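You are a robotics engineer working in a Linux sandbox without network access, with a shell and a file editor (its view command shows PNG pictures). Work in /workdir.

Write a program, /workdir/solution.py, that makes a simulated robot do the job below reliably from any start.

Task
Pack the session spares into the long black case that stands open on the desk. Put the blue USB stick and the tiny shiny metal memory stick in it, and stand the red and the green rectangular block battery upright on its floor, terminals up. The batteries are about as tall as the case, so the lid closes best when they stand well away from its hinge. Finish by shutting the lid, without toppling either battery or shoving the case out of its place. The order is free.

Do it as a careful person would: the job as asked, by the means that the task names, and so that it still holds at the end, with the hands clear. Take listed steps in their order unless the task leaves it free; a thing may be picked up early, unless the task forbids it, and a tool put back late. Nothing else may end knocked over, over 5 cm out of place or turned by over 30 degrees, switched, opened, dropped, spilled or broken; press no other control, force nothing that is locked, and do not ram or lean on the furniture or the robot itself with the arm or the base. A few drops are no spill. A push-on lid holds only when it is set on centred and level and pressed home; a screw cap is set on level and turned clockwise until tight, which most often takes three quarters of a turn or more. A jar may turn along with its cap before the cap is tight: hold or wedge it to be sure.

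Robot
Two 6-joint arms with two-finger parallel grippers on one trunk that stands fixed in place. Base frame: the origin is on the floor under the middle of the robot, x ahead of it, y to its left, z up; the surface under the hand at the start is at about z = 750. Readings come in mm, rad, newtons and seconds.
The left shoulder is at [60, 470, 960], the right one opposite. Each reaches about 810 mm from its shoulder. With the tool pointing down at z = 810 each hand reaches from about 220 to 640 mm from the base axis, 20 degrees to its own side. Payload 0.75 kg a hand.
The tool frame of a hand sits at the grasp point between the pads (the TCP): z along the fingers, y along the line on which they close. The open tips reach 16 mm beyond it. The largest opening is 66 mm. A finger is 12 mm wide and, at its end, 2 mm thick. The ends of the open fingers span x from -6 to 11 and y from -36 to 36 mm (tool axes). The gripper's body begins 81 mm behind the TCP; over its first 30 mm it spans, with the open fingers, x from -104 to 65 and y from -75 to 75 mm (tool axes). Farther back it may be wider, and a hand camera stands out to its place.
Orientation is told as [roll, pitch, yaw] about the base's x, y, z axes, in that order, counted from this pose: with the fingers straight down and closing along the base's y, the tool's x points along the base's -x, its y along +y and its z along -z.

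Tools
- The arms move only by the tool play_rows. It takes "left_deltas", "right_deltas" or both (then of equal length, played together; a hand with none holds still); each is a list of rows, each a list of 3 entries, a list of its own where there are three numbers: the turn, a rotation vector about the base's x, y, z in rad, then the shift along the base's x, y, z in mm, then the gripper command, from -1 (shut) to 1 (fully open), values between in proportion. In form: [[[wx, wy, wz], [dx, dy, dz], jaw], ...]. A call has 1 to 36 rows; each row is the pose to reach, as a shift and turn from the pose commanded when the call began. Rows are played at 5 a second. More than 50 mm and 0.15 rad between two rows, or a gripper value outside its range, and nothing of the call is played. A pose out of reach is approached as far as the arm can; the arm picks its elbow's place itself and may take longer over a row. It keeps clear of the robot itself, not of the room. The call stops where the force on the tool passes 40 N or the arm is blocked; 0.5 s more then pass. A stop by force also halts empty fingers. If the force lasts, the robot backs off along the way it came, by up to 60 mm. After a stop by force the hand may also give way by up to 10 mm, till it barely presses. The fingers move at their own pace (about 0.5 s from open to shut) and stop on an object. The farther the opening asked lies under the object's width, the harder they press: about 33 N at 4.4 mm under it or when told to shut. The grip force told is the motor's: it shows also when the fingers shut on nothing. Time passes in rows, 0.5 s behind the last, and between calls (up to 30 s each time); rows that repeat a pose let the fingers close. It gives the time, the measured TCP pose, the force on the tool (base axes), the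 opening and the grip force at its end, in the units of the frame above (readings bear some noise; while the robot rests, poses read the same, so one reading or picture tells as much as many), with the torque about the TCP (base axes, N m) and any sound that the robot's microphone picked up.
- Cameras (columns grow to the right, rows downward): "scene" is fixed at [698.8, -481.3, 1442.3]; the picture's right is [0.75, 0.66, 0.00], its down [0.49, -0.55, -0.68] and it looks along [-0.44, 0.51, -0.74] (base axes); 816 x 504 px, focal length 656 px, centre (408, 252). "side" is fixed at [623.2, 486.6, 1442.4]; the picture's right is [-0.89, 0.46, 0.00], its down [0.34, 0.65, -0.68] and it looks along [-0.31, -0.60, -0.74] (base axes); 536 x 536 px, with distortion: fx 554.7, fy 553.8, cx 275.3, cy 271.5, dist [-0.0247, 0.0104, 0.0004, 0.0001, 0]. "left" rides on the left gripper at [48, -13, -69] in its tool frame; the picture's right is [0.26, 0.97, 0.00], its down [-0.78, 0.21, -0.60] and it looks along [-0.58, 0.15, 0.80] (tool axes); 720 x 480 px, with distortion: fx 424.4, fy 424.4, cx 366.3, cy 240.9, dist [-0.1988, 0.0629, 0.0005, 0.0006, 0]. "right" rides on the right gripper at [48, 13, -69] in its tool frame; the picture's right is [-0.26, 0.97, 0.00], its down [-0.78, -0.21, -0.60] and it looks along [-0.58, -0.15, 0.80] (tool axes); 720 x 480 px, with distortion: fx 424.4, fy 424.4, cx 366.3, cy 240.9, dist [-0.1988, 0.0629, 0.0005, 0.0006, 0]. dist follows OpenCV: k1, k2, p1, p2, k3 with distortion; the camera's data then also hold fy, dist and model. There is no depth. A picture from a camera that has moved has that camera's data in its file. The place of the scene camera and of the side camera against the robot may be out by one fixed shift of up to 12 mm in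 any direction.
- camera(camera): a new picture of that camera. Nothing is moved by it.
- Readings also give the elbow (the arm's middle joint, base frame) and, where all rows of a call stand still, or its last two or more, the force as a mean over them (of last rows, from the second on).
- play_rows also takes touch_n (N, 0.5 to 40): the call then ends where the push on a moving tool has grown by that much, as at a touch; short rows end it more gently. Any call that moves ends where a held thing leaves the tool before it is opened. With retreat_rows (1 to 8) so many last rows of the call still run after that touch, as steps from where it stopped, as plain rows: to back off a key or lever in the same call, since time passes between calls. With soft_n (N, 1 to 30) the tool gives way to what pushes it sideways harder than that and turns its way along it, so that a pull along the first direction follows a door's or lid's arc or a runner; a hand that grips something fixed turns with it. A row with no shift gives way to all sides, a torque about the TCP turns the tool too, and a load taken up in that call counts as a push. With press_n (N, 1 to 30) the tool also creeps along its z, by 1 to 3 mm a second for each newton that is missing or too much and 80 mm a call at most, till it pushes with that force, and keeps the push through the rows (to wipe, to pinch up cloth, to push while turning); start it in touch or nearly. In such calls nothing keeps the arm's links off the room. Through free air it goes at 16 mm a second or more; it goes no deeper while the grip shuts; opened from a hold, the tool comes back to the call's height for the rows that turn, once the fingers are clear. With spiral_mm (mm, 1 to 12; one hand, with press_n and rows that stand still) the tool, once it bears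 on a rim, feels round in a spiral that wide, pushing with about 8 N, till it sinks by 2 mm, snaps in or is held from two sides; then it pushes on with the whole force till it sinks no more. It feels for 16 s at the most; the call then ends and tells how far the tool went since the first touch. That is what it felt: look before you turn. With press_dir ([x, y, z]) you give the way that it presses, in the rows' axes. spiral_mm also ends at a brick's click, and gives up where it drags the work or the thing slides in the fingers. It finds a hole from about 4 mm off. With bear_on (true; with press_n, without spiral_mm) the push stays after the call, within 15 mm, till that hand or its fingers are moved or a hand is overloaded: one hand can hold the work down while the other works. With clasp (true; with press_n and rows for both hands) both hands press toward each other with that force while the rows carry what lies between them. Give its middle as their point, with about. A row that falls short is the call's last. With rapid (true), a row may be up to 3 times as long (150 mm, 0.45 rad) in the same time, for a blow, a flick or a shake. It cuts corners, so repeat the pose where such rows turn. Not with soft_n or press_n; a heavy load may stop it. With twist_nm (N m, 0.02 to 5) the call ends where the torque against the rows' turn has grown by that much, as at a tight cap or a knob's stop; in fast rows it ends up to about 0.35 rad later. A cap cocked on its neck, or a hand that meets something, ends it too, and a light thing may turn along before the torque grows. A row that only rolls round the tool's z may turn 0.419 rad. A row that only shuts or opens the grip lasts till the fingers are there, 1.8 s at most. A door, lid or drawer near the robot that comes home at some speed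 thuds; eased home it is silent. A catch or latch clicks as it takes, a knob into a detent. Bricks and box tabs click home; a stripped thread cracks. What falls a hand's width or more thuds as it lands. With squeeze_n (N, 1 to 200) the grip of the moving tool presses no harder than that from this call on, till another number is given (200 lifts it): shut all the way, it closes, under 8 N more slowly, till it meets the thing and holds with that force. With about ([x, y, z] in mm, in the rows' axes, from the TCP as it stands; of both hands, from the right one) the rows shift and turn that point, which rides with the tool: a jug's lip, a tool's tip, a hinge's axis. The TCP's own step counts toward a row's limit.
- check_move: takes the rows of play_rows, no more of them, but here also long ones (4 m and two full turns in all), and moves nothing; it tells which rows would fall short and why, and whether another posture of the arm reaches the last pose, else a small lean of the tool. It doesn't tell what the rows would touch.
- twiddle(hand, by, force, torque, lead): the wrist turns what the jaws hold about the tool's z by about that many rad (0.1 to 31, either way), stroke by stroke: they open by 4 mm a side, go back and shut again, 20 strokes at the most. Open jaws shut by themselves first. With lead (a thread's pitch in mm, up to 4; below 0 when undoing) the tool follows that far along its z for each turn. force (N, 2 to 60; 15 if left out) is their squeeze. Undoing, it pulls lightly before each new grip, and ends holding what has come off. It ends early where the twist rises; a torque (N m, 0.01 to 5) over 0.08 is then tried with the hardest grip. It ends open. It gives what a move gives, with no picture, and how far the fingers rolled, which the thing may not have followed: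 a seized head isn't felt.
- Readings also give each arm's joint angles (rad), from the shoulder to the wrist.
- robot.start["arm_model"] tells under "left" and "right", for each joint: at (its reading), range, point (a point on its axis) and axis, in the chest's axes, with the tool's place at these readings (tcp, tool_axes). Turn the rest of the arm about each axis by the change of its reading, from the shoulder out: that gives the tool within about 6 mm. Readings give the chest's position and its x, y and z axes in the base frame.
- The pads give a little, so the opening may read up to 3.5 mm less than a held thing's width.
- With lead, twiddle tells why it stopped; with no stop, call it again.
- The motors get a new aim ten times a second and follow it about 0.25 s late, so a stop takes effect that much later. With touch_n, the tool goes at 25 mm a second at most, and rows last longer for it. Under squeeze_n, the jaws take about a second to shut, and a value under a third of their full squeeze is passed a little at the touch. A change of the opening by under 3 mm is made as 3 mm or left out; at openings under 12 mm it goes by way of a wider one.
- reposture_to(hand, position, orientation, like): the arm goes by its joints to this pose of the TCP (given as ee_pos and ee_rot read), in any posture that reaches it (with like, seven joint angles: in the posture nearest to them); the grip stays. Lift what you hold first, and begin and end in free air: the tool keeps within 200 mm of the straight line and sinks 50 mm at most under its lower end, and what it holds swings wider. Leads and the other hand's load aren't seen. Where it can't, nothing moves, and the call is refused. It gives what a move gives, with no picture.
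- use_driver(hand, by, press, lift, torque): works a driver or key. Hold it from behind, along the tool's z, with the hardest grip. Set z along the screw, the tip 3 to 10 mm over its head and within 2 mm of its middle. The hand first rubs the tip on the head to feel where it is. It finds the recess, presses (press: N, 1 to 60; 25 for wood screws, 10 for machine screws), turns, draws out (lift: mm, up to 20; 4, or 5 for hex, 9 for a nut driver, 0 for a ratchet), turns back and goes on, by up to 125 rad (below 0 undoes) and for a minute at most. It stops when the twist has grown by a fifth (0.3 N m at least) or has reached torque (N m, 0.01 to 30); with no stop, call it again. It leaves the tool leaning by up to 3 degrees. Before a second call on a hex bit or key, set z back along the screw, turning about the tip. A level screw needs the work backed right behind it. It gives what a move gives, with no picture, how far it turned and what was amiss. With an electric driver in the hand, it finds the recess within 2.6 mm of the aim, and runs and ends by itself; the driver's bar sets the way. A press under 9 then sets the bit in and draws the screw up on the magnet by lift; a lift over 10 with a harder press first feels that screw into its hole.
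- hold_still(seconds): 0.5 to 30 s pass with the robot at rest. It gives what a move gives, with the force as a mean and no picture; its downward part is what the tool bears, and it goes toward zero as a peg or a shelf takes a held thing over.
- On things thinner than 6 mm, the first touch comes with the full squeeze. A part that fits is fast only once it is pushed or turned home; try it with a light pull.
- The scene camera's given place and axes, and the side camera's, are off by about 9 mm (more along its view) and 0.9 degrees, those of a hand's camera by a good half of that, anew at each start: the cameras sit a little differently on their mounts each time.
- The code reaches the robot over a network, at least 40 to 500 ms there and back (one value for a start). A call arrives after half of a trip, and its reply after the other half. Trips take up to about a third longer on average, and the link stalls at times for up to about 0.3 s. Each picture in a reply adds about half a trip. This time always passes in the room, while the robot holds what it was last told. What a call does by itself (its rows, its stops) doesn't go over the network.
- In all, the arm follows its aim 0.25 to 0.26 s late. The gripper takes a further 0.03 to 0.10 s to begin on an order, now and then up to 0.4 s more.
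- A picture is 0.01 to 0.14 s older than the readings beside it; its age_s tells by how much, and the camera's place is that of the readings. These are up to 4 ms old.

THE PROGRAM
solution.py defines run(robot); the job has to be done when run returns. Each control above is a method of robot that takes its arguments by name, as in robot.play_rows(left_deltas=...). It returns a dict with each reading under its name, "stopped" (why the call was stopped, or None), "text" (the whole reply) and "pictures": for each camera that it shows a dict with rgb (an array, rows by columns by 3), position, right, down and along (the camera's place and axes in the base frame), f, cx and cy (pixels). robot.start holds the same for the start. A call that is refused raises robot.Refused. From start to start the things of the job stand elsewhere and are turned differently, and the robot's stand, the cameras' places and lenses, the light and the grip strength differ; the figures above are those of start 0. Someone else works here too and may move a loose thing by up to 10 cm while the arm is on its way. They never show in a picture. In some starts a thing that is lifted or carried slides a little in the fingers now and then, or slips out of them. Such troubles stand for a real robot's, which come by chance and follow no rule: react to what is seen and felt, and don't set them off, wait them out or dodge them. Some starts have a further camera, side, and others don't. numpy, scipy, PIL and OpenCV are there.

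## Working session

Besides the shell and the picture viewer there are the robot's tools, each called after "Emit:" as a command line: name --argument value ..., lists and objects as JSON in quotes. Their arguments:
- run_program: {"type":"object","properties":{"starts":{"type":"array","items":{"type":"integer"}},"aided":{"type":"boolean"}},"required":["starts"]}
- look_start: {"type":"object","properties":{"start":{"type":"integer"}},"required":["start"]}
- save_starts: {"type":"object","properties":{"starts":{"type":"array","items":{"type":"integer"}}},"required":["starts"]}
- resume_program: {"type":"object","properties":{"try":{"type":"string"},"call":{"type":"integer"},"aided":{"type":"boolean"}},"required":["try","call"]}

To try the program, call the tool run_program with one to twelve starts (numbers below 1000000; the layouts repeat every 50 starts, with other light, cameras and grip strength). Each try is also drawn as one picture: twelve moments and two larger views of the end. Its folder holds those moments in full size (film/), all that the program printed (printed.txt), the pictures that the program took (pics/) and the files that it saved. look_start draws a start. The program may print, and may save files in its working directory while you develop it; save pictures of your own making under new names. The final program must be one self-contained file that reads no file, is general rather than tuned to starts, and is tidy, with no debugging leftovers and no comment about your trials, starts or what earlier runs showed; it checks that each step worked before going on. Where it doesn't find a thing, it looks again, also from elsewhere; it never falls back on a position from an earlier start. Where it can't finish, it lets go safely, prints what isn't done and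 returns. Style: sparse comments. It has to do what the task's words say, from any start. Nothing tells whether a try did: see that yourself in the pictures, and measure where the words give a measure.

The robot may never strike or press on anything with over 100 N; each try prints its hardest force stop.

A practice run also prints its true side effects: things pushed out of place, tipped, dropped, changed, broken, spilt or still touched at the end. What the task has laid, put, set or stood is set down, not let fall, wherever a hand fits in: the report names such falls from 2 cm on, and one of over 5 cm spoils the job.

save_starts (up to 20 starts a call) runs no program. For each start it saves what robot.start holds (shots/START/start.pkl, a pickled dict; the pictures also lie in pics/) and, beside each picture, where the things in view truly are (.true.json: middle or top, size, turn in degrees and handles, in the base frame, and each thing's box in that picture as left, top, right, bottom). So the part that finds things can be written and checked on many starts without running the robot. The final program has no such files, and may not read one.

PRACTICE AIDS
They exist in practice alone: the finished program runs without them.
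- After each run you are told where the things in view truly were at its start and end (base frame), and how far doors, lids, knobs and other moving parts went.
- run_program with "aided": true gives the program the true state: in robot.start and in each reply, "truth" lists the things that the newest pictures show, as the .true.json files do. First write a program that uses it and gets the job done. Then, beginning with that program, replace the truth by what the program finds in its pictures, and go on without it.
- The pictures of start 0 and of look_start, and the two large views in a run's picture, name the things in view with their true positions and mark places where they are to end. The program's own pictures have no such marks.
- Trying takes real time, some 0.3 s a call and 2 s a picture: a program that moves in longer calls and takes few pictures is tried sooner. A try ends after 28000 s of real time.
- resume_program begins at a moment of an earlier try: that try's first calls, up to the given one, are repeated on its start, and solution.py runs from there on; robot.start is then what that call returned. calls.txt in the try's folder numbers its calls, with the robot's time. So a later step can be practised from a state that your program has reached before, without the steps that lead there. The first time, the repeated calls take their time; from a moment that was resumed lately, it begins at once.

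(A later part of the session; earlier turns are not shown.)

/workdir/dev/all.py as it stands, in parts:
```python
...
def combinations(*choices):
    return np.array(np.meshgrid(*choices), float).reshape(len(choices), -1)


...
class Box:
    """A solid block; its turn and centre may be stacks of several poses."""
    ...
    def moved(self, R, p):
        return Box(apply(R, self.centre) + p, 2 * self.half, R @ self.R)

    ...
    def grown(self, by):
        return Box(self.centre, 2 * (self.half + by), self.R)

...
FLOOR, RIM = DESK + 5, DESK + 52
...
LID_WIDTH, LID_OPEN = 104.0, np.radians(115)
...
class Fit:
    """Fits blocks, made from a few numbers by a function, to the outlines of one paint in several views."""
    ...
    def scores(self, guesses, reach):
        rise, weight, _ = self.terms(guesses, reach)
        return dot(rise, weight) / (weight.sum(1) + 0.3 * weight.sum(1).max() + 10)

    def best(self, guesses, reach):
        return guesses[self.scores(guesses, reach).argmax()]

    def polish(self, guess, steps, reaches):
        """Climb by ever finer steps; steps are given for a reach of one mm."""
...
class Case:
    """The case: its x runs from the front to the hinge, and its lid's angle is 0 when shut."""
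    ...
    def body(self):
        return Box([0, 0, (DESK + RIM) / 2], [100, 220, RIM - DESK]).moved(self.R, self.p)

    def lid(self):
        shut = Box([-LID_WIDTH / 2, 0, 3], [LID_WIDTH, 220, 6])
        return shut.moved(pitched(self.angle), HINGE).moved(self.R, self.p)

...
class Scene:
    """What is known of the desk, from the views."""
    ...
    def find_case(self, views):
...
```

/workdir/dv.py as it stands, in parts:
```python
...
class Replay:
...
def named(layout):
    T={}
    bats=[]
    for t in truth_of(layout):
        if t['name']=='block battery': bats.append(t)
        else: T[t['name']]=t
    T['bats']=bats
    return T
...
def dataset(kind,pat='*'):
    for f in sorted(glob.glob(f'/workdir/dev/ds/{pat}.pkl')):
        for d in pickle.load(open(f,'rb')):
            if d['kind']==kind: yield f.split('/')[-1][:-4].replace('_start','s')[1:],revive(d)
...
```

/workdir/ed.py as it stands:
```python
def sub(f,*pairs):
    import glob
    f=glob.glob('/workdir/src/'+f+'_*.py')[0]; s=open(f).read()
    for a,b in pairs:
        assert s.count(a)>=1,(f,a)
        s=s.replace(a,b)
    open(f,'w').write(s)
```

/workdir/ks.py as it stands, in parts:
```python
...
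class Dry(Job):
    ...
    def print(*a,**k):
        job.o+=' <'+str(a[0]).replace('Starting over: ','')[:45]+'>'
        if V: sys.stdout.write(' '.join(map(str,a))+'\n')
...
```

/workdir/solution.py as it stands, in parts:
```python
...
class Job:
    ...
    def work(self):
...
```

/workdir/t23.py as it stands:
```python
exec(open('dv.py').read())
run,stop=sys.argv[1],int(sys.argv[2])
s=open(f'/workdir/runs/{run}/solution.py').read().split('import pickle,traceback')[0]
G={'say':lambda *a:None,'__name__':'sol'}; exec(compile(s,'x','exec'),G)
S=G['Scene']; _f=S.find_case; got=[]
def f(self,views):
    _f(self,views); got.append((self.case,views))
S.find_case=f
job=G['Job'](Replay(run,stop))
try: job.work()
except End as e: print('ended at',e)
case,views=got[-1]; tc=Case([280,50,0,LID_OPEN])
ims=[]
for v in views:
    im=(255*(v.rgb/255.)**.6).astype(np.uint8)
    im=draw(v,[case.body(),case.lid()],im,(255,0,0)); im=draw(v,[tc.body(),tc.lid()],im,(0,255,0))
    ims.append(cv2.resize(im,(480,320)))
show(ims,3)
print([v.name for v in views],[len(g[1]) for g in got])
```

View /workdir/dev/m.png

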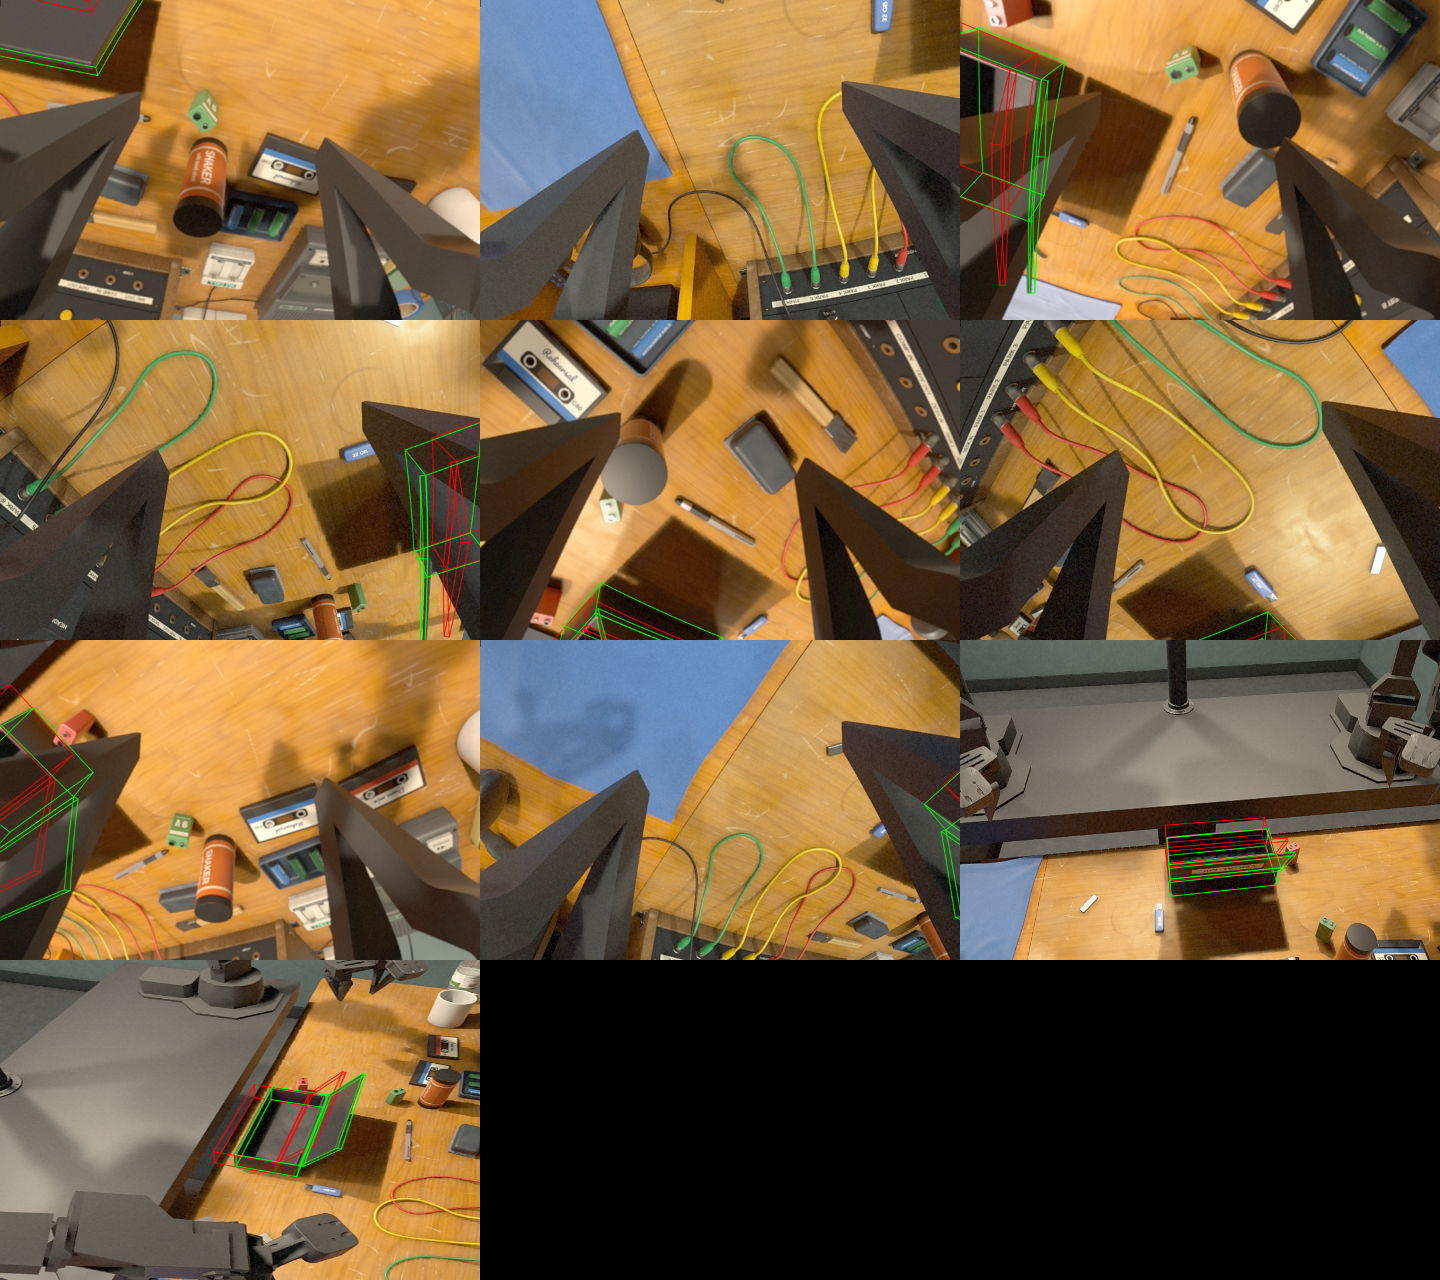

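```bash
cd /workdir && cat src/b_view.py
```

```text
# Finger sections, from the tip back: distance, least and most x, inner and outer face.
FINGER = np.array([[0, -1, 9, 0, 2], [30, -12, 16, 3, 15], [52, -22, 27, 5, 25], [66, -27, 35, 5, 27],
                   [76, -27, 35, 5, 27], [97, -17, 25, 5, 29]], float)
TIP_X, TIP_Z = 4.0, 16.0
# rail, housing, camera and wrist of a gripper, in the tool frame
GRIPPER = [Box([0, 0, -94], [64, 150, 26]), Box([-68, 0, -105], [72, 44, 48]), Box([48, 0, -88], [34, 50, 40]),
           Box([0, 0, -165], [56, 56, 116])]
MAP_ORIGIN, MAP_SHAPE = np.array([180.0, -520.0]), (600, 1040)


def finger_points(gap, side, step=6.0):
    """Points along the edges of one finger, in the tool frame."""
    back = np.r_[np.arange(0, FINGER[-1, 0], step), FINGER[-1, 0]]
    x0, x1, y0, y1 = (np.interp(back, FINGER[:, 0], FINGER[:, k]) for k in range(1, 5))
    return np.vstack([np.c_[x, side * (gap / 2 + y), TIP_Z - back] for x in (x0, x1) for y in (y0, y1)])


def fingertip_outline(gap):
    """Points on the outline of both fingertips, and points just inside of each."""
    s = np.linspace(2, 28, 14)[:, None]
    points, inner = [], []
    for side in (-1, 1):
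        mirror = np.array([1, side, 1])
        end = np.array([8.97, gap / 2, TIP_Z]) - np.linspace(2, 7.8, 7)[:, None] * [1, 0, 0]
        rear = np.array([-0.87, gap / 2, TIP_Z]) + s * [-0.36, 0.1, -1]
        front = np.array([8.97, gap / 2 + 2.03, TIP_Z]) + s * [0.2, 0.43, -1]
        for edge in (end, rear, front):
            points.append(np.stack([edge, edge + unit(edge[1] - edge[0])], 1) * mirror)
            inner.append(np.tile(np.array([3, gap / 2 + 2, 4]) * mirror, (len(edge), 1)))
    return np.vstack(points), np.vstack(inner)


def sample(image, pixels, outside=0.0):
    """Bilinear values of an image at pixels of any shape."""
    flat = np.asarray(pixels, np.float32).reshape(-1, 2)
    padded = np.full((-len(flat) % 1024 + len(flat), 2), -9, np.float32)
    padded[:len(flat)] = flat
    values = cv2.remap(image, padded.reshape(-1, 1024, 2), None, cv2.INTER_LINEAR, borderValue=(outside,) * 4)
    return values.reshape((-1,) + image.shape[2:])[:len(flat)].reshape(pixels.shape[:-1] + image.shape[2:])


class View:
    """One picture, with the best known pose of its camera."""

    def __init__(self, name, picture, reading, arm=None):
        self.name, self.arm = name, arm
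        self.rgb = np.ascontiguousarray(picture["rgb"], np.uint8)
        self.focal = np.array([picture["f"], picture.get("fy", picture["f"])], float)
        self.centre = np.array([picture["cx"], picture["cy"]], float)
        self.dist = np.array(picture.get("dist", np.zeros(5)), float)
        self.read_R = proper(np.array([picture["right"], picture["down"], picture["along"]], float).T)
        self.read_t = np.array(picture["position"], float)
        self.R, self.t = self.read_R, self.read_t
        self.reading = reading
        if arm:
            self.q, self.gap = joints_of(reading, arm), reading[name + "_finger_gap"]
            self.tool_R, self.tool_p = read_pose(reading, arm)
        self.sort_colours()

    def pixels(self, local):
        """Pixels of points in the camera's own axes; far off the picture where they can't be seen."""
        depth = np.maximum(local[..., 2], 1e-3)
        x, y = local[..., 0] / depth, local[..., 1] / depth
        r2 = np.minimum(x * x + y * y, 2.5)
        k1, k2, p1, p2, k3 = self.dist
        k = 1 + r2 * (k1 + r2 * (k2 + r2 * k3))
        x, y = np.clip(x, -5, 5), np.clip(y, -5, 5)
        bent = [x * k + 2 * p1 * x * y + p2 * (r2 + 2 * x * x), y * k + p1 * (r2 + 2 * y * y) + 2 * p2 * x * y]
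        return np.stack(bent, -1) * self.focal + self.centre

    def project(self, points):
        return self.pixels((points - self.t) @ self.R)

    def rays(self, pixels):
        K = np.array([[self.focal[0], 0, self.centre[0]], [0, self.focal[1], self.centre[1]], [0, 0, 1]])
        flat = cv2.undistortPointsIter(np.array(pixels, float).reshape(-1, 1, 2), K, self.dist, None, None, (3, 30, 1e-8))
        return np.c_[flat.reshape(-1, 2), np.ones(len(flat))] @ self.R.T

    def reach(self, z):
        """The depth at which each line of sight comes down to a level."""
        return (z - self.t[2]) / np.minimum(self.sight[..., 2], -1e-3)

    def sort_colours(self):
        """How much each pixel is of each paint. Wood, grey and blue lie on one curve of hues."""
        light, warm, red = colours_of(blur(self.rgb.astype(np.float32), 0.9))
        off_curve = red - np.interp(warm - red, [-0.6, 0, 0.5, 0.9, 1.3, 2], [-0.45, 0.02, 0.29, 0.46, 0.53, 0.57])
        wood = np.interp(light, [1.5, 2.4, 4.3, 4.9, 5.15, 5.55], [0.8, 1.45, 1.4, 1.05, 0.72, 0.22])
        paints = {"red": ramp(off_curve - np.interp(light, [2.4, 3.0, 3.4], [0.6, 0.2, 0.05]), 0.03, 0.33),
                  "green": ramp(-off_curve - np.interp(light, [1.5, 2.4, 4.7, 5.0], [0.3, 0, 0, 0.18]), 0.05, 0.27),
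                  "blue": ramp(-warm, 0.0, 0.28) * ramp(light, 2.0, 2.8),
                  "pale": ramp(warm / wood, 0.9, 0.4)}
        paints["grey"] = paints["pale"] * (1 - np.max([paints[name] for name in ("red", "green", "blue")], axis=0))
        paints["black"] = (paints["grey"] + ramp(light, 4.9, 2.9)) / 2
        self.paints = {name: (255 * paint).astype(np.uint8) for name, paint in paints.items()}
        white = np.maximum(ramp(light, 4.8, 5.15) * paints["pale"], ramp(self.rgb.min(-1), 120.0, 170.0))
        small, wide = (disk(4), np.ones((65, 65))) if self.arm else (disk(2), np.ones((9, 9)))
        for name in ("red", "green", "blue"):
            glare = np.uint8(cv2.morphologyEx(self.paints[name], cv2.MORPH_CLOSE, wide) * white)
            self.paints[name] = cv2.morphologyEx(np.maximum(self.paints[name], glare), cv2.MORPH_CLOSE, small)

    def cover(self, solids, grow=0):
        """Mask of the pixels that convex solids cover; each is given by points on its edges."""
        mask = np.zeros(self.rgb.shape[:2], np.uint8)
        for points in solids:
            local = (points - self.t) @ self.R
            local = local[local[:, 2] > 2]
            if len(local) < 3:
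                continue
            flat = np.clip(local[:, :2] / local[:, 2:], -30, 30).astype(np.float32)
            hull = cv2.convexHull(flat)[:, 0]
            rim = (hull[:, None] + np.linspace(0, 1, 16)[:, None] * (np.roll(hull, -1, 0) - hull)[:, None]).reshape(-1, 2)
            rim *= np.minimum(1, 4.5 / (np.abs(rim).max(1, keepdims=True) + 1e-6))
            outline = self.pixels(np.c_[rim, np.ones(len(rim))])
            cv2.fillPoly(mask, [np.round(outline * 8).astype(np.int32)], 1, shift=3)
        return (cv2.dilate(mask, disk(grow)) if grow else mask) > 0

    def own_fingers(self, grow=6):
        if not self.arm:
            return np.zeros(self.rgb.shape[:2], bool)
        R, p = self.arm.true_pose(self.tool_R, self.tool_p, self.q)
        fingers = [finger_points(self.gap, side) for side in (-1, 1)]
        parts = [f[(f[:, 2] <= near) & (f[:, 2] >= far)] for f in fingers for near, far in ((16, -27), (-25, -90))]
        return self.cover([part @ R.T + p for part in parts], grow)

    def flatten(self, image, z=DESK, outside=0.0):
        """The image as seen from above on a level plane, at one pixel per mm."""
        rows, cols = MAP_SHAPE
        x, y = np.meshgrid(np.arange(-4, rows + 4, 4) + 1.5, np.arange(-4, cols + 4, 4) + 1.5, indexing="ij")
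        coarse = self.project(np.stack([x + MAP_ORIGIN[0], y + MAP_ORIGIN[1], np.full(x.shape, z)], -1))
        fine = cv2.resize(coarse.astype(np.float32), None, fx=4, fy=4)[4:-4, 4:-4]
        return cv2.remap(image, fine, None, cv2.INTER_LINEAR, borderValue=(outside,) * 4)

    def find_grain(self):
        """Fine texture of the bare desk, flattened, and where there is any."""
        height = self.t[2] - DESK
        flat = self.flatten(blur(self.rgb.astype(np.float32), max(0.3, 0.45 * self.focal[0] / height)))
        _, warm, red = colours_of(blur(flat, 1))
        bare = (warm > 0.95) & (red > 0.24 * warm) & (red < 0.3 + 0.33 * warm) & (flat[..., 0] > 14)
        bare = cv2.morphologyEx(bare.astype(np.uint8), cv2.MORPH_CLOSE, disk(1))
        bare &= self.flatten((~self.own_fingers()).astype(np.uint8))
        x, y = np.ogrid[:MAP_SHAPE[0], :MAP_SHAPE[1]]
        near = np.hypot(x + MAP_ORIGIN[0] - self.t[0], y + MAP_ORIGIN[1] - self.t[1]) < 2.2 * height
        bare = (cv2.erode(bare, disk(3)) * near).astype(np.float32)

        def mean(image, sigma):
            return blur(image * bare, sigma) / (blur(bare, sigma) + 1e-4)

        light = np.log(flat.sum(2) + 10)
        detail = (mean(light, 0.8) - mean(light, 3)) * bare
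        self.grain = (40 * np.clip(detail / (np.sqrt(mean(detail ** 2, 6)) + 0.004), -3, 3)).astype(np.int8)
        self.bare = bare > 0
        self.grain_pose = self.R, self.t


def colours_of(rgb):
    logs = np.log(np.maximum(rgb, 0) + 3)
    return logs.mean(-1), logs[..., 0] - logs[..., 2], logs[..., 0] - logs[..., 1]


def joints_of(reading, arm):
    return np.array(reading[arm.name + "_joint angles"])[arm.JOINTS]


def read_pose(reading, arm):
    R = Rotation.from_euler("xyz", reading[arm.name + "_ee_rot"]).as_matrix() @ DOWNWARD
    return R, np.array(reading[arm.name + "_ee_pos"], float)


def match_grain(a, b, reach, twist=0.0):
    """Rays of two views to the same spots of the desk, with the weight of each match."""
    half = 20
    first = a.grain.astype(np.float32)
    second = cv2.copyMakeBorder(b.grain.astype(np.float32), *[reach] * 4, cv2.BORDER_CONSTANT) + 0.01
    shared = cv2.blur((a.bare & b.bare).astype(np.float32), (2 * half, 2 * half))
    spots = np.argwhere(shared[2 * half:-2 * half:half, 2 * half:-2 * half:half] > 0.6) * half + 2 * half
    found = []
    for i, j in spots[::1 + len(spots) // 160]:
        warp = cv2.getRotationMatrix2D((float(j), float(i)), twist, 1) - [[0, 0, j - half], [0, 0, i - half]]
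        patch = cv2.warpAffine(first, warp, (2 * half + 1,) * 2)
        score = cv2.matchTemplate(second[i - half:i + half + 2 * reach + 1, j - half:j + half + 2 * reach + 1],
                                  patch, cv2.TM_CCORR_NORMED)
        _, peak, _, (x, y) = cv2.minMaxLoc(score)
        if peak < 0.35 or not (0 < x < 2 * reach and 0 < y < 2 * reach):
            continue
        n = score[y - 1:y + 2, x - 1:x + 2].astype(float)
        mixed = (n[2, 0] + n[0, 2] - n[2, 2] - n[0, 0]) / 4
        sharp = np.array([[2 * peak - n[2, 1] - n[0, 1], mixed], [mixed, 2 * peak - n[1, 2] - n[1, 0]]])
        if np.linalg.eigvalsh(sharp)[0] < 0.006:
            continue
        shift = np.linalg.solve(sharp, [(n[2, 1] - n[0, 1]) / 2, (n[1, 2] - n[1, 0]) / 2])
        if np.abs(shift).max() < 1.2:
            found.append([i, j, i + y - reach + shift[0], j + x - reach + shift[1], *np.linalg.cholesky(sharp).T.ravel()])
    if len(found) < 9:
        return None
    found = np.array(found)
    mapping, good = cv2.findHomography(found[:, :2], found[:, 2:4], cv2.RANSAC, 1.5 + reach / 30)
    if mapping is None or good.sum() < max(9 + reach // 12, 0.3 * len(found)):
        return None
    if np.abs(mapping[:2, :2] - np.eye(2)).max() > 0.9:
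        return None
    found = found[good.ravel() > 0]
    rays = [(np.c_[spot + MAP_ORIGIN, np.full(len(spot), DESK)] - view.grain_pose[1]) @ view.grain_pose[0]
            for view, spot in ((a, found[:, :2]), (b, found[:, 2:4]))]
    return rays[0], rays[1], 4 * found[:, 4:].reshape(-1, 2, 2)


class Calibration:
    """Finds the errors of the arms and cameras from the desk's grain and the fingertips in the pictures."""

    ARM_SPREAD = np.r_[0.03, 0.006, 0.008, 0.06, 0.05, 0.08, [0.007] * 4, [0.006] * 3, [4.0] * 3]
    FIXED_SPREAD = np.r_[[0.011] * 3, [8.0] * 3]
    HAND_SPREAD = np.r_[[0.002] * 3, [0.6] * 3]

    def __init__(self, arms):
        self.arms = arms
        self.views, self.matches, self.tips = [], {}, {}
        self.values = np.zeros(32)
        self.spread = np.tile(self.ARM_SPREAD, 2)
        self.doubt = self.spread

    def add(self, view):
        twins = [v for v in self.views if v.name == view.name and not v.arm]
        view.slot = twins[0].slot if twins else len(self.values)
        if not twins:
            self.values = np.r_[self.values, np.zeros(6)]
            self.spread = np.r_[self.spread, self.HAND_SPREAD if view.arm else self.FIXED_SPREAD]
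        self.views.append(view)
        self.place(view)

    def place(self, view):
        """Set a view's pose from the present values; returns how it changes with them."""
        R, t = view.read_R, view.read_t
        change = np.zeros((6, len(self.values)))
        change[:, view.slot:view.slot + 6] = np.eye(6)
        if view.arm:
            arm, first = view.arm, 16 * HANDS.index(view.name)
            R, t = arm.true_pose(turn(view.tool_R @ arm.errors[10:13]) @ R, t + view.tool_R @ arm.errors[13:], view.q)
            tool, _, axes, points = arm.chain(view.q + arm.offsets(view.q))
            twists = np.hstack([axes, np.cross(axes, t - points)]).T
            change[:, first:first + 6] = twists
            change[:, first + 6:first + 10] = (twists * arm.moments(view.q))[:, arm.SAGGING]
            change[:3, first + 10:first + 13] = change[3:, first + 13:first + 16] = tool
        slack = self.values[view.slot:view.slot + 6]
        view.R, view.t = turn(slack[:3]) @ R, t + slack[3:]
        return change

    def solve(self, rounds):
        count = len(self.views)
        for _ in range(rounds):
            change = np.vstack([self.place(view) for view in self.views])
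            normal, slope = np.zeros((6 * count, 6 * count)), np.zeros(6 * count)
            for (i, j), (rays_i, rays_j, weight) in self.matches.items():
                (spot_i, move_i), (spot_j, move_j) = self.hits(self.views[i], rays_i), self.hits(self.views[j], rays_j)
                miss = apply(weight, spot_i - spot_j)
                moves = weight @ np.concatenate([move_i, -move_j], 2)
                # misses count against the cameras' heights, or the whole scene would shrink
                moves[..., [5, 11]] -= miss[..., None] / (self.views[i].t[2] + self.views[j].t[2] - 2 * DESK)
                trusted = (moves / (1 + dot(miss, miss))[:, None, None]).reshape(-1, 12)
                index = np.r_[6 * i:6 * i + 6, 6 * j:6 * j + 6]
                normal[np.ix_(index, index)] += trusted.T @ moves.reshape(-1, 12)
                slope[index] += trusted.T @ miss.ravel()
            normal = change.T @ normal @ change + np.diag(self.spread ** -2.0)
            slope = change.T @ slope + self.values / self.spread ** 2
            for name, (information, mount) in self.tips.items():
                index = np.arange(10, 16) + 16 * HANDS.index(name)
                normal[np.ix_(index, index)] += information
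                slope[index] += information @ (self.values[index] - mount)
            self.values = self.values - np.linalg.solve(normal, slope)
            for k, name in enumerate(HANDS):
                self.arms[name].errors = self.values[16 * k:16 * k + 16]
        self.doubt = np.sqrt(np.diag(np.linalg.inv(normal)))
        for view in self.views:
            self.place(view)

    @staticmethod
    def hits(view, rays):
        rays = rays @ view.R.T
        rays = rays * ((DESK - view.t[2]) / rays[:, 2:])
        onto = np.concatenate([np.broadcast_to(np.eye(2), (len(rays), 2, 2)), -rays[:, :2, None] / rays[:, 2:, None]], 2)
        return (view.t + rays)[:, :2], np.concatenate([-onto @ skew(rays), onto], 2)

    def link(self, i, reach, partners, twists=(0,)):
        view = self.views[i]
        others = [j for j, v in enumerate(self.views) if j != i and hasattr(v, "bare") and v.slot != view.slot]
        shared = {j: (view.bare[::4, ::4] & self.views[j].bare[::4, ::4]).sum() for j in others}
        for j in sorted(others, key=shared.get, reverse=True)[:partners]:
            if (j, i) in self.matches or shared[j] < 150:
                continue
            found = [match_grain(view, self.views[j], reach, twist) for twist in twists]
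            found = [match for match in found if match]
            if found:
                self.matches[i, j] = max(found, key=lambda match: len(match[0]))

    def support(self, i):
        return sum(len(match[0]) for pair, match in self.matches.items() if i in pair)

    def restart(self):
        """Calibrate from all pictures so far, however far off the poses still are."""
        for name in HANDS:
            self.find_fingertips(name)
        for reach, twists in ((52, (-5, 0, 5)), (20, (0,)), (5, (0,))):
            self.solve(1)
            self.matches = {}
            for view in self.views:
                view.find_grain()
            for i in range(len(self.views)):
                self.link(i, reach, 5, twists)
            self.solve(12)

    def refine(self, view):
        view.find_grain()
        self.link(self.views.index(view), 8, 4)
        self.solve(3)

    def find_fingertips(self, name):
        """Where the camera sits on the hand, from the outline of the open fingers."""
        views = [v for v in self.views if v.name == name and v.gap > 60]
        view = views[0]
        given_R = Rotation.from_matrix([v.tool_R.T @ v.read_R for v in views]).mean().as_matrix()
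        given_t = np.median([v.tool_R.T @ (v.read_t - v.tool_p) for v in views], axis=0)
        edges, inner = fingertip_outline(np.median([v.gap for v in views]))
        light = np.sqrt(blur(np.percentile([v.rgb[..., 0] for v in views], 85, axis=0).astype(np.float32), 0.8))

        def seen(mount, points):
            return view.pixels((points - given_t - mount[..., None, 3:]) @ turn(mount[..., :3]) @ given_R)

        mount = np.zeros(6)
        along = unit(seen(mount, edges[:, 1]) - seen(mount, edges[:, 0]))
        across = np.c_[-along[:, 1], along[:, 0]]
        across *= np.sign(dot(across, seen(mount, edges[:, 0]) - seen(mount, inner)))[:, None]
        steps = np.arange(-13, 13.1, 0.75)
        shifts = np.stack(np.meshgrid(steps, steps, steps[::2]), -1).reshape(-1, 3)
        shifts = np.c_[0 * shifts, shifts]
        spots = seen(shifts, edges[:, 0])
        rise = sample(light, spots + 3 * across) - sample(light, spots - 3 * across)
        mount = shifts[np.clip(rise, -2, 4).mean(1).argmax()]
        nudges = np.diag([1e-4] * 3 + [1e-2] * 3)
        for reach in (5, 3, 2, 2):
            offsets = np.arange(-reach - 0.5, reach + 0.6, 0.25)
            spots = seen(mount, edges[:, 0])
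            profile = sample(light, spots[:, None] + offsets[:, None] * across[:, None]) ** 2
            rise = profile[:, 4:] - profile[:, :-4]
            peak = np.maximum(rise - 0.6 * rise.max(1, keepdims=True), 0) + 1e-6
            miss = dot(peak, offsets[2:-2]) / peak.sum(1)
            weight = (rise.max(1) > 10) / (1 + (3 * miss / reach) ** 2)
            moves = (dot(seen(mount + nudges, edges[:, 0]) - spots, across) / nudges.sum(1)[:, None]).T
            information = moves.T * weight @ moves
            prior = np.diag(self.ARM_SPREAD[10:] ** -2.0)
            mount = mount + np.linalg.solve(information + prior, moves.T @ (weight * miss) - prior @ mount)
        if weight.mean() > 0.4:
            self.tips[name] = information, mount
```

```bash
cd /workdir && cat >> t23.py <<'E'
def tops(guesses):
    case = Case(guesses.T)
    return [Box([0, 0, RIM - 1], [100, 220, 2]).moved(case.R, case.p), case.lid()]
def blocks(guesses):
    case = Case(guesses.T)
    return [case.body().grown(-0.75), case.lid().grown(-0.75)]
for case,views in got:
    rough, fine = Fit(tops, views, "grey", False), Fit(blocks, views, "black", False, RIM - 7)
    g=np.array([[x,47,0,LID_OPEN] for x in range(230,311,8)])
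    print(g[:,0]); print('rough22',100*rough.scores(g,22)); print('rough6',100*rough.scores(g,6)); print('fine12',100*fine.scores(g,12)); print('fine4',100*fine.scores(g,4.))
E
python t23.py 019_start31 40; cat t20.py; ls dev/ds | wc -l; ls runs/*/log2.pkl | wc -l; du -sh runs; df -h /workdir | tail -1
```

```text
Starting over: stopped in row 4 (right hand): the force on the tool passed its limit at 40 N (the readings are from after the stop); the commanded pose is now the measured one
ended at 40
['left', 'right', 'left', 'right', 'left', 'right', 'left', 'right', 'scene', 'side'] [12, 10]
[230. 238. 246. 254. 262. 270. 278. 286. 294. 302. 310.]
rough22 [15.14 18.24 21.09 22.65 19.5  28.   21.75 18.06 13.73 12.43 12.35]
rough6 [ 7.46  9.11 14.67 10.68  8.12 15.85 22.44  3.79  7.55  7.87 10.68]
fine12 [ 8.98  9.17  8.21  7.38  4.77 10.78 17.91 10.63  5.75  5.94  7.09]
fine4 [ 4.54  4.59  6.11  5.96  5.27  4.1  16.18  3.36  4.08  4.    4.69]
[230. 238. 246. 254. 262. 270. 278. 286. 294. 302. 310.]
rough22 [16.54 19.65 23.49 17.93 13.35 21.15 15.65 12.34  9.82  9.63  9.86]
rough6 [ 7.06  7.38 16.03  7.71  4.2  10.99 16.57 -3.1   4.03  5.03  9.56]
fine12 [ 9.69  9.01  7.97  1.07 -0.86  2.81 12.22  6.71  2.24  5.25  5.91]
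fine4 [ 4.89  2.82  6.4   2.36  2.57 -1.4  15.45  0.14  1.85  2.98  3.65]
exec(open('dv.py').read())
o=''
def say(*a):
    global o,F
    if a[0]=='find': F=a[2]
for k,(run,d) in enumerate(dataset('first','*_first')):
    if k%2!=int(sys.argv[1]): continue
    sc=Scene(None); sc.case=d['case']; V=d['views']; T=named(d['layout']); o=run[:6].ljust(6); t0=time.time()
    off=sc.case.p[:2]-T['microphone case']['centre'][:2]
    for th,ts in zip(sc.things,(T['bats'],T['bats'],[T['usb stick']],[T['memory stick']])):
        b=sc.search(th,V)
        if not b: o+='| NONE %.2f'%F[0][0]; continue
        e=min(np.linalg.norm(b.centre[:2]-off-t['centre'][:2]) for t in ts)
        o+='| %.2f %.2f e%2.0f%s'%(F[0][0],F[1][0],e,'~' if b.R[2,2]<.5 else ' ')
    print(o,'%.0fs'%(time.time()-t0),flush=True)
44
61
3.3G	runs
/dev/vda        252G  6.7G   75G   9% /
```

```bash
cd /workdir && ls *.py; ls dev/ds | tr '\n' ' '; grep -l "_first" *.py; cat mkds*.py 2>/dev/null | head -70
```

```text
ba0.py
devlib.py
devwrap.py
ds.py
ds2.py
ds3.py
dv.py
e1.py
e2.py
e3.py
e4.py
e5.py
ed.py
exp_base.py
exp_rig.py
fing.py
fit0.py
ks.py
lag.py
lg.py
mlog.py
mont.py
pp.py
pv.py
solution.py
t1.py
t10.py
t11.py
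t12.py
t13.py
t14.py
t15.py
t16.py
t17.py
t18.py
t19.py
t2.py
t20.py
t21.py
t22.py
t23.py
t3.py
t4.py
t5.py
t6.py
t7.py
t8.py
t9.py
tab.py
x1.py
009_start27_first.pkl 009_start31_first.pkl 009_start36_first.pkl 009_start38_first.pkl 010_start0_first.pkl 012_start12_first.pkl 012_start1_first.pkl 012_start4_first.pkl 014_start3.pkl 014_start3_first.pkl 014_start7.pkl 014_start7_first.pkl 015_start10.pkl 015_start10_first.pkl 015_start11.pkl 015_start11_first.pkl 015_start13.pkl 015_start13_first.pkl 015_start14.pkl 015_start15.pkl 015_start15_first.pkl 015_start16.pkl 015_start16_first.pkl 015_start5.pkl 015_start5_first.pkl 015_start6.pkl 015_start6_first.pkl 015_start8.pkl 015_start8_first.pkl 015_start9.pkl 015_start9_first.pkl 016_start14_sv.pkl 016_start17_first.pkl 016_start18_first.pkl 016_start18_sv.pkl 016_start23_first.pkl 016_start23_sv.pkl 016_start2_sv.pkl 017_start14_first.pkl 017_start19_first.pkl 017_start20_first.pkl 017_start21_first.pkl 017_start22_first.pkl 017_start2_first.pkl ds3.py
t19.py
t20.py
```

```bash
cd /workdir && cat ds3.py; sed -n 1,60p ds.py
```

```text
"""first surveys of runs with the current code, and the confirm views"""
exec(open('dv.py').read())
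def say(*a): pass
def plain(x):
    if isinstance(x,(list,tuple)): return [plain(y) for y in x]
    if isinstance(x,dict): return {k:plain(y) for k,y in x.items()}
    n=type(x).__name__
    if n=='View': return ('V',plain({k:v for k,v in x.__dict__.items() if k not in('paints','grain','bare','reading','grain_pose')}))
    if n in('Arm','Box','Case','Thing'): return (n,plain(x.__dict__))
    return x
for run in sys.argv[1:]:
    f=f'dev/ds/{run}_first.pkl'
    if os.path.exists(f): continue
    rig=Rig(Replay(run)); sc=Scene(rig)
    try: V=rig.survey()
    except End as e: print(run,'end',e); continue
    for v in V: sc.mask_robot(v)
    sc.find_case(V)
    for v in V: sc.mask_case(v)
    pickle.dump([plain(dict(kind='first',views=V,case=sc.case,layout=int(run.split('start')[1])%50))],open(f,'wb'))
exec(open('dv.py').read())
import copy
def lean(v): return {k:(copy.deepcopy(x) if k=='arm' else x) for k,x in v.__dict__.items() if k not in('paints','grain','bare','reading','sight')}
def plain(x):
    if isinstance(x,(list,tuple)): return [plain(y) for y in x]
    if isinstance(x,dict): return {k:plain(y) for k,y in x.items()}
    n=type(x).__name__
    if n=='View': return ('V',plain(lean(x)))
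    if n in('Arm','Box','Case','Thing'): return (n,plain(x.__dict__))
    return x
for run in sys.argv[1:]:
    s=open(f'/workdir/runs/{run}/solution.py').read().split('import pickle,traceback')[0]
    G={'say':lambda *a:None,'__name__':'sol'}; exec(compile(s,'sol','exec'),G); J=G['Job']; rp=Replay(run); D=[]
    def tr(): return [x for _,_,x in rp.L[:rp.n+1] if x.get('truth')][-1]['truth']
    def watch(job,views):
        g=job.grasp
        D.append(plain(dict(kind='held' if g and g.arm.name==views[0].name else 'watch',n=rp.n,views=views,case=job.scene.case,thing=g and g.thing,load=g and g.load,pose=g and job.rig.pose(g.arm),truth=tr())))
    li=J.look_inside
    def look_inside(job):
        v=li(job); D.append(plain(dict(kind='inside',n=rp.n,views=v,case=job.scene.case,things=job.scene.things,truth=tr()))); return v
    ft=G['Scene'].fit_thing
    def fit_thing(sc,thing,posture,spot,views):
        r=ft(sc,thing,posture,spot,views)
        if len(views)==1: D.append(plain(dict(kind='confirm',n=rp.n,views=views,case=sc.case,thing=thing,q=r[0],truth=tr())))
        return r
    J.watch=watch; J.look_inside=look_inside; G['Scene'].fit_thing=fit_thing
    try: J(rp).work()
    except End as e: print(run,'ended at',e,'of',len(rp.L))
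    pickle.dump(D,open(f'dev/ds/{run}.pkl','wb')); print(run,len(D),flush=True)
```

```bash
cd /workdir && cat > ds4.py <<'E'
"""all surveys of runs, replayed with their own code"""
exec(open('dv.py').read())
import copy
def plain(x):
    if isinstance(x,(list,tuple)): return [plain(y) for y in x]
    if isinstance(x,dict): return {k:plain(y) for k,y in x.items()}
    n=type(x).__name__
    if n=='View': return ('V',plain({k:(copy.deepcopy(v) if k=='arm' else v) for k,v in x.__dict__.items() if k not in('paints','grain','bare','reading','grain_pose')}))
    if n in('Arm','Box','Case','Thing'): return (n,plain(x.__dict__))
    return x
for run in sys.argv[1:]:
    s=open(f'/workdir/runs/{run}/solution.py').read().split('import pickle,traceback')[0]
    G={'say':lambda *a:None,'__name__':'sol','print':lambda *a:None}; exec(compile(s,'sol','exec'),G); rp=Replay(run); D=[]
    last=max(i for i,(n,kw,r) in enumerate(rp.L[:-8]) if n=='camera' and kw['camera']=='scene' and rp.L[i-1][0]=='camera' and rp.L[i-1][1]['camera']=='right'); rp.stop=last+3
    S=G['Scene']; _m=S.map_clutter
    def mc(sc,views):
        _m(sc,views)
        tr=[t for _,_,x in rp.L[:rp.n+1] for t in x.get('truth') or [] if t['name']=='microphone case']
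        D.append(plain(dict(kind='again' if D else 'first',views=views,case=sc.case,layout=int(run.split('start')[1])%50,true=tr[-1] if tr else None)))
    S.map_clutter=mc
    try: G['Job'](rp).work()
    except End as e: pass
    pickle.dump(D,open(f'dev/ds/{run}_first.pkl','wb')); print(run,len(D),flush=True)
E
(OMP_NUM_THREADS=1 python ds4.py 018_start24 018_start25 018_start26 018_start27 018_start28 019_start29 019_start30 > dev/k1.txt 2>&1 & OMP_NUM_THREADS=1 python ds4.py 019_start31 019_start32 019_start33 019_start34 > dev/k2.txt 2>&1; wait); cat dev/k1.txt dev/k2.txt
```

```text
018_start24 2
018_start25 2
018_start26 2
018_start27 1
018_start28 2
019_start29 2
019_start30 1
019_start31 7
019_start32 2
019_start33 1
019_start34 1
```

```bash
cd /workdir && python - <<'E'
from ed import sub
sub('d',("""        guess = fine.polish(rough.polish(rough.best(grid, 22), steps, [12, 6, 3]), steps, [3, 1.5, 0.7])
""","""        guess = rough.polish(rough.best(grid, 22), steps, [12, 6, 3])
        nearby = combinations(np.arange(-66, 67, 6), np.arange(-24, 25, 8), [-0.05, 0, 0.05], [0]).T
        guess = fine.polish(fine.best(guess + nearby, 6), steps, [3, 1.5, 0.7])
"""))
E
cat > t24.py <<'E'
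exec(open('dv.py').read())
np.set_printoptions(precision=1,suppress=True,linewidth=200,sign=' ')
def say(*a):
    global Q
    Q=a[2]
k=0
for kind in('first','again'):
  for run,d in dataset(kind,'*_first'):
    k+=1
    if k%2!=int(sys.argv[1]): continue
    V=d['views']; t=d.get('true') or named(d['layout'])['microphone case']; o='%-7s %s %3d'%(run[:6],kind[0],t['centre'][0]); t0=time.time()
    for W in ([V] if kind=='first' else [])+[V[2*(kind=='first'):],[v for v in V[2*(kind=='first'):] if v.name!='side']]:
        sc=Scene(None)
        try: sc.find_case(W); n=sc.case.numbers; o+=' |%5.1f%5.1f%5.1f q%2.0f'%(*(n[:2]-t['centre'][:2]),np.degrees(n[2])-t['yaw']-90,Q)
        except Trouble: o+=' | none q%2.0f'%Q
    print(o,'%.0fs'%(time.time()-t0),flush=True)
E
(OMP_NUM_THREADS=1 python t24.py 0 > dev/k1.txt 2>&1 & OMP_NUM_THREADS=1 python t24.py 1 > dev/k2.txt 2>&1; wait); cat dev/k1.txt dev/k2.txt | sort -k2,2r -k3,3n
```

```text
09s31_  f 280 | -2.3 -3.3 -0.2 q19 | -2.5 -4.0 -0.5 q19 | -2.5 -4.5 -0.7 q14 5s
19s31_  f 280 | -2.3 -3.3 -0.2 q19 | -2.5 -3.8 -0.5 q19 | -1.0 15.7  0.3 q10 5s
09s36_  f 380 | -0.8  3.8  0.8 q14 | -0.8  4.5  0.8 q13 | -1.2  4.5  0.6 q12 5s
12s4_f  f 380 | -3.0 -6.7 -1.0 q23 | -3.0 -6.7 -1.0 q20 | -3.0 -6.7 -1.0 q18 5s
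14s7_f  f 380 | -2.3  3.7  0.2 q18 | -2.3  3.0  0.5 q14 | -2.3  3.0  0.5 q15 5s
15s15_  f 380 |  1.5 -1.5  0.0 q21 |  1.5 -1.5  0.0 q18 |  1.5 -1.5  0.0 q21 5s
15s16_  f 380 | -3.0  0.8  0.5 q14 | -3.0  2.2  0.2 q10 | -3.0 -1.5  0.5 q11 5s
15s5_f  f 380 |  3.0  0.0  0.2 q17 |  3.0  0.0  0.3 q16 |  3.0  0.0  0.2 q12 4s
15s6_f  f 380 |  6.8 -3.0  0.0 q20 |  7.5 -5.3  0.0 q14 |  7.5 -5.3  0.0 q14 5s
15s8_f  f 380 |  0.7 -0.8  0.3 q16 |  0.7  0.0  0.2 q13 |  0.7 -0.1  0.2 q15 4s
15s9_f  f 380 |  4.5  4.5  0.5 q20 |  4.5  3.7  0.5 q18 |  4.5  3.0  0.5 q16 5s
17s14_  f 380 |  4.5 -0.8  1.0 q16 |  4.5 -0.8  1.0 q13 |  4.5 -0.8  1.0 q14 4s
18s28_  f 380 |  0.8  3.7  0.3 q15 |  1.0  4.7  0.8 q10 |  1.0  4.7  0.8 q10 5s
09s27_  f 430 | -1.7 -1.0  0.0 q21 | -1.7 -1.7  0.2 q20 | -1.8 -1.7  0.2 q21 4s
10s0_f  f 430 |  5.5 -2.2  0.0 q23 |  5.5 -2.3  0.0 q21 |  5.5 -3.0 -0.0 q20 5s
14s3_f  f 430 | -7.0 -0.7  0.2 q22 | -7.0  0.0  0.0 q21 | -7.0  0.0  0.0 q20 4s
15s11_  f 430 | -4.7 -2.2 -0.3 q20 | -4.7 -3.0 -0.3 q18 | -4.7 -3.0 -0.3 q20 5s
15s13_  f 430 | -3.3 -1.5 -0.5 q21 | -3.3 -0.8 -0.7 q19 | -3.3 -1.5 -0.5 q18 5s
16s17_  f 430 |  5.5  1.5  0.2 q21 |  5.5  0.8  0.5 q20 |  4.8  0.8  0.3 q19 4s
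17s19_  f 430 |  1.2  4.5  0.3 q19 |  1.3  4.5  0.2 q17 | -0.3  4.5  1.5 q15 4s
17s21_  f 430 | -0.2  1.2 -0.5 q20 | -0.2  0.5  0.0 q19 | -0.2  0.5  0.0 q22 5s
17s22_  f 430 | -1.8 -1.8 -0.2 q19 | -1.7 -1.7 -0.3 q18 | -1.8 -1.8 -0.3 q21 5s
17s2_f  f 430 |  1.7  3.2  0.6 q23 |  1.7  2.5  0.8 q22 |  1.0  1.7  1.6 q21 5s
18s24_  f 430 | -4.8  2.2  0.0 q19 | -4.7  2.2 -0.2 q17 | -4.8  2.2 -0.2 q19 5s
18s25_  f 430 |  3.3  0.0  0.2 q21 |  3.3  0.0  0.2 q20 |  3.3  0.0  0.2 q19 5s
18s26_  f 430 | -7.7 -5.5 -0.3 q23 | -7.7 -5.5 -0.3 q22 | -7.7 -6.2 -0.0 q21 5s
18s27_  f 430 | -1.7 -1.0  0.2 q20 | -2.5 -1.0  1.3 q20 | -2.5 -1.0  1.3 q21 4s
19s29_  f 430 |  3.5 -2.2 -0.3 q20 |  3.3 -1.5 -0.5 q19 |  3.2 -1.6 -0.5 q20 5s
19s34_  f 430 | -1.7  7.5  0.3 q22 | -1.7  7.5  0.5 q19 | -1.8  6.8  0.5 q19 4s
09s38_  f 480 |  1.5 -5.2  0.0 q21 |  1.5 -5.2  0.0 q20 |  1.5 -5.2  0.0 q20 5s
12s12_  f 480 |  3.7  2.5  0.5 q21 |  3.0  2.5  0.5 q20 |  3.0  2.5  0.5 q18 5s
12s1_f  f 480 | -3.0 -1.5  0.0 q23 | -3.0 -0.8  0.0 q23 | -3.0 -0.8  0.0 q24 5s
15s10_  f 480 | -3.7 -1.7 -0.3 q23 | -3.7 -1.7 -0.3 q23 | -3.0 -1.7 -0.3 q22 5s
16s18_  f 480 |  0.8  4.5  0.0 q21 |  0.8  4.5  0.0 q21 |  0.8  3.8  0.0 q22 5s
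16s23_  f 480 | -5.2  0.2  0.0 q24 | -5.2  0.3 -0.0 q23 | -5.2  0.3 -0.0 q23 5s
17s20_  f 480 | -1.5 -0.8 -0.5 q23 | -1.5 -0.8 -0.5 q23 | -1.5 -0.8 -0.5 q23 4s
19s30_  f 480 | -0.7 -4.0 -0.3 q20 | -0.7 -4.0 -0.3 q19 | -0.7 -4.0 -0.3 q17 5s
19s32_  f 480 | -1.5  0.0 -0.3 q23 | -1.5  0.0 -0.3 q23 | -1.5  0.0 -0.3 q23 3s
19s33_  f 480 | -3.7 -2.3 -0.2 q19 | -3.7 -2.3 -0.2 q18 | -4.5 -2.3 -0.8 q19 4s
19s31_  a 258 |-51.0 11.5 -1.1 q 6 |-52.5  5.7 -0.6 q10 3s
19s31_  a 259 | -2.5 -5.0  0.2 q10 |-52.7  5.8 -0.4 q10 3s
19s31_  a 259 |-52.8 -1.3 -0.5 q 8 |-52.0 20.5  0.7 q 9 3s
19s31_  a 267 | -2.2 -5.0  0.4 q10 |-51.0 -8.7 -3.3 q 7 3s
19s31_  a 280 | -2.5 -4.0 -0.5 q19 | -2.5 -4.0 -0.5 q15 3s
19s31_  a 280 | -2.5 -4.0 -0.5 q19 | -2.5 -4.0 -0.5 q15 3s
18s28_  a 380 |  0.0  3.7  0.5 q11 |  0.0  3.7  0.5 q11 3s
18s24_  a 430 | -4.0  2.2  0.0 q17 | -4.0  2.2  0.0 q19 2s
18s25_  a 430 |  3.3  0.6  0.3 q19 |  3.5  0.0  0.2 q18 3s
18s26_  a 430 | -7.7 -5.5 -0.3 q22 | -7.8 -5.5 -0.3 q21 3s
19s29_  a 430 |  3.5 -0.8 -0.5 q17 |  3.2 -0.8 -0.7 q18 3s
19s32_  a 480 | -1.5  0.0  0.3 q20 | -1.5  0.0  0.3 q20 2s
```

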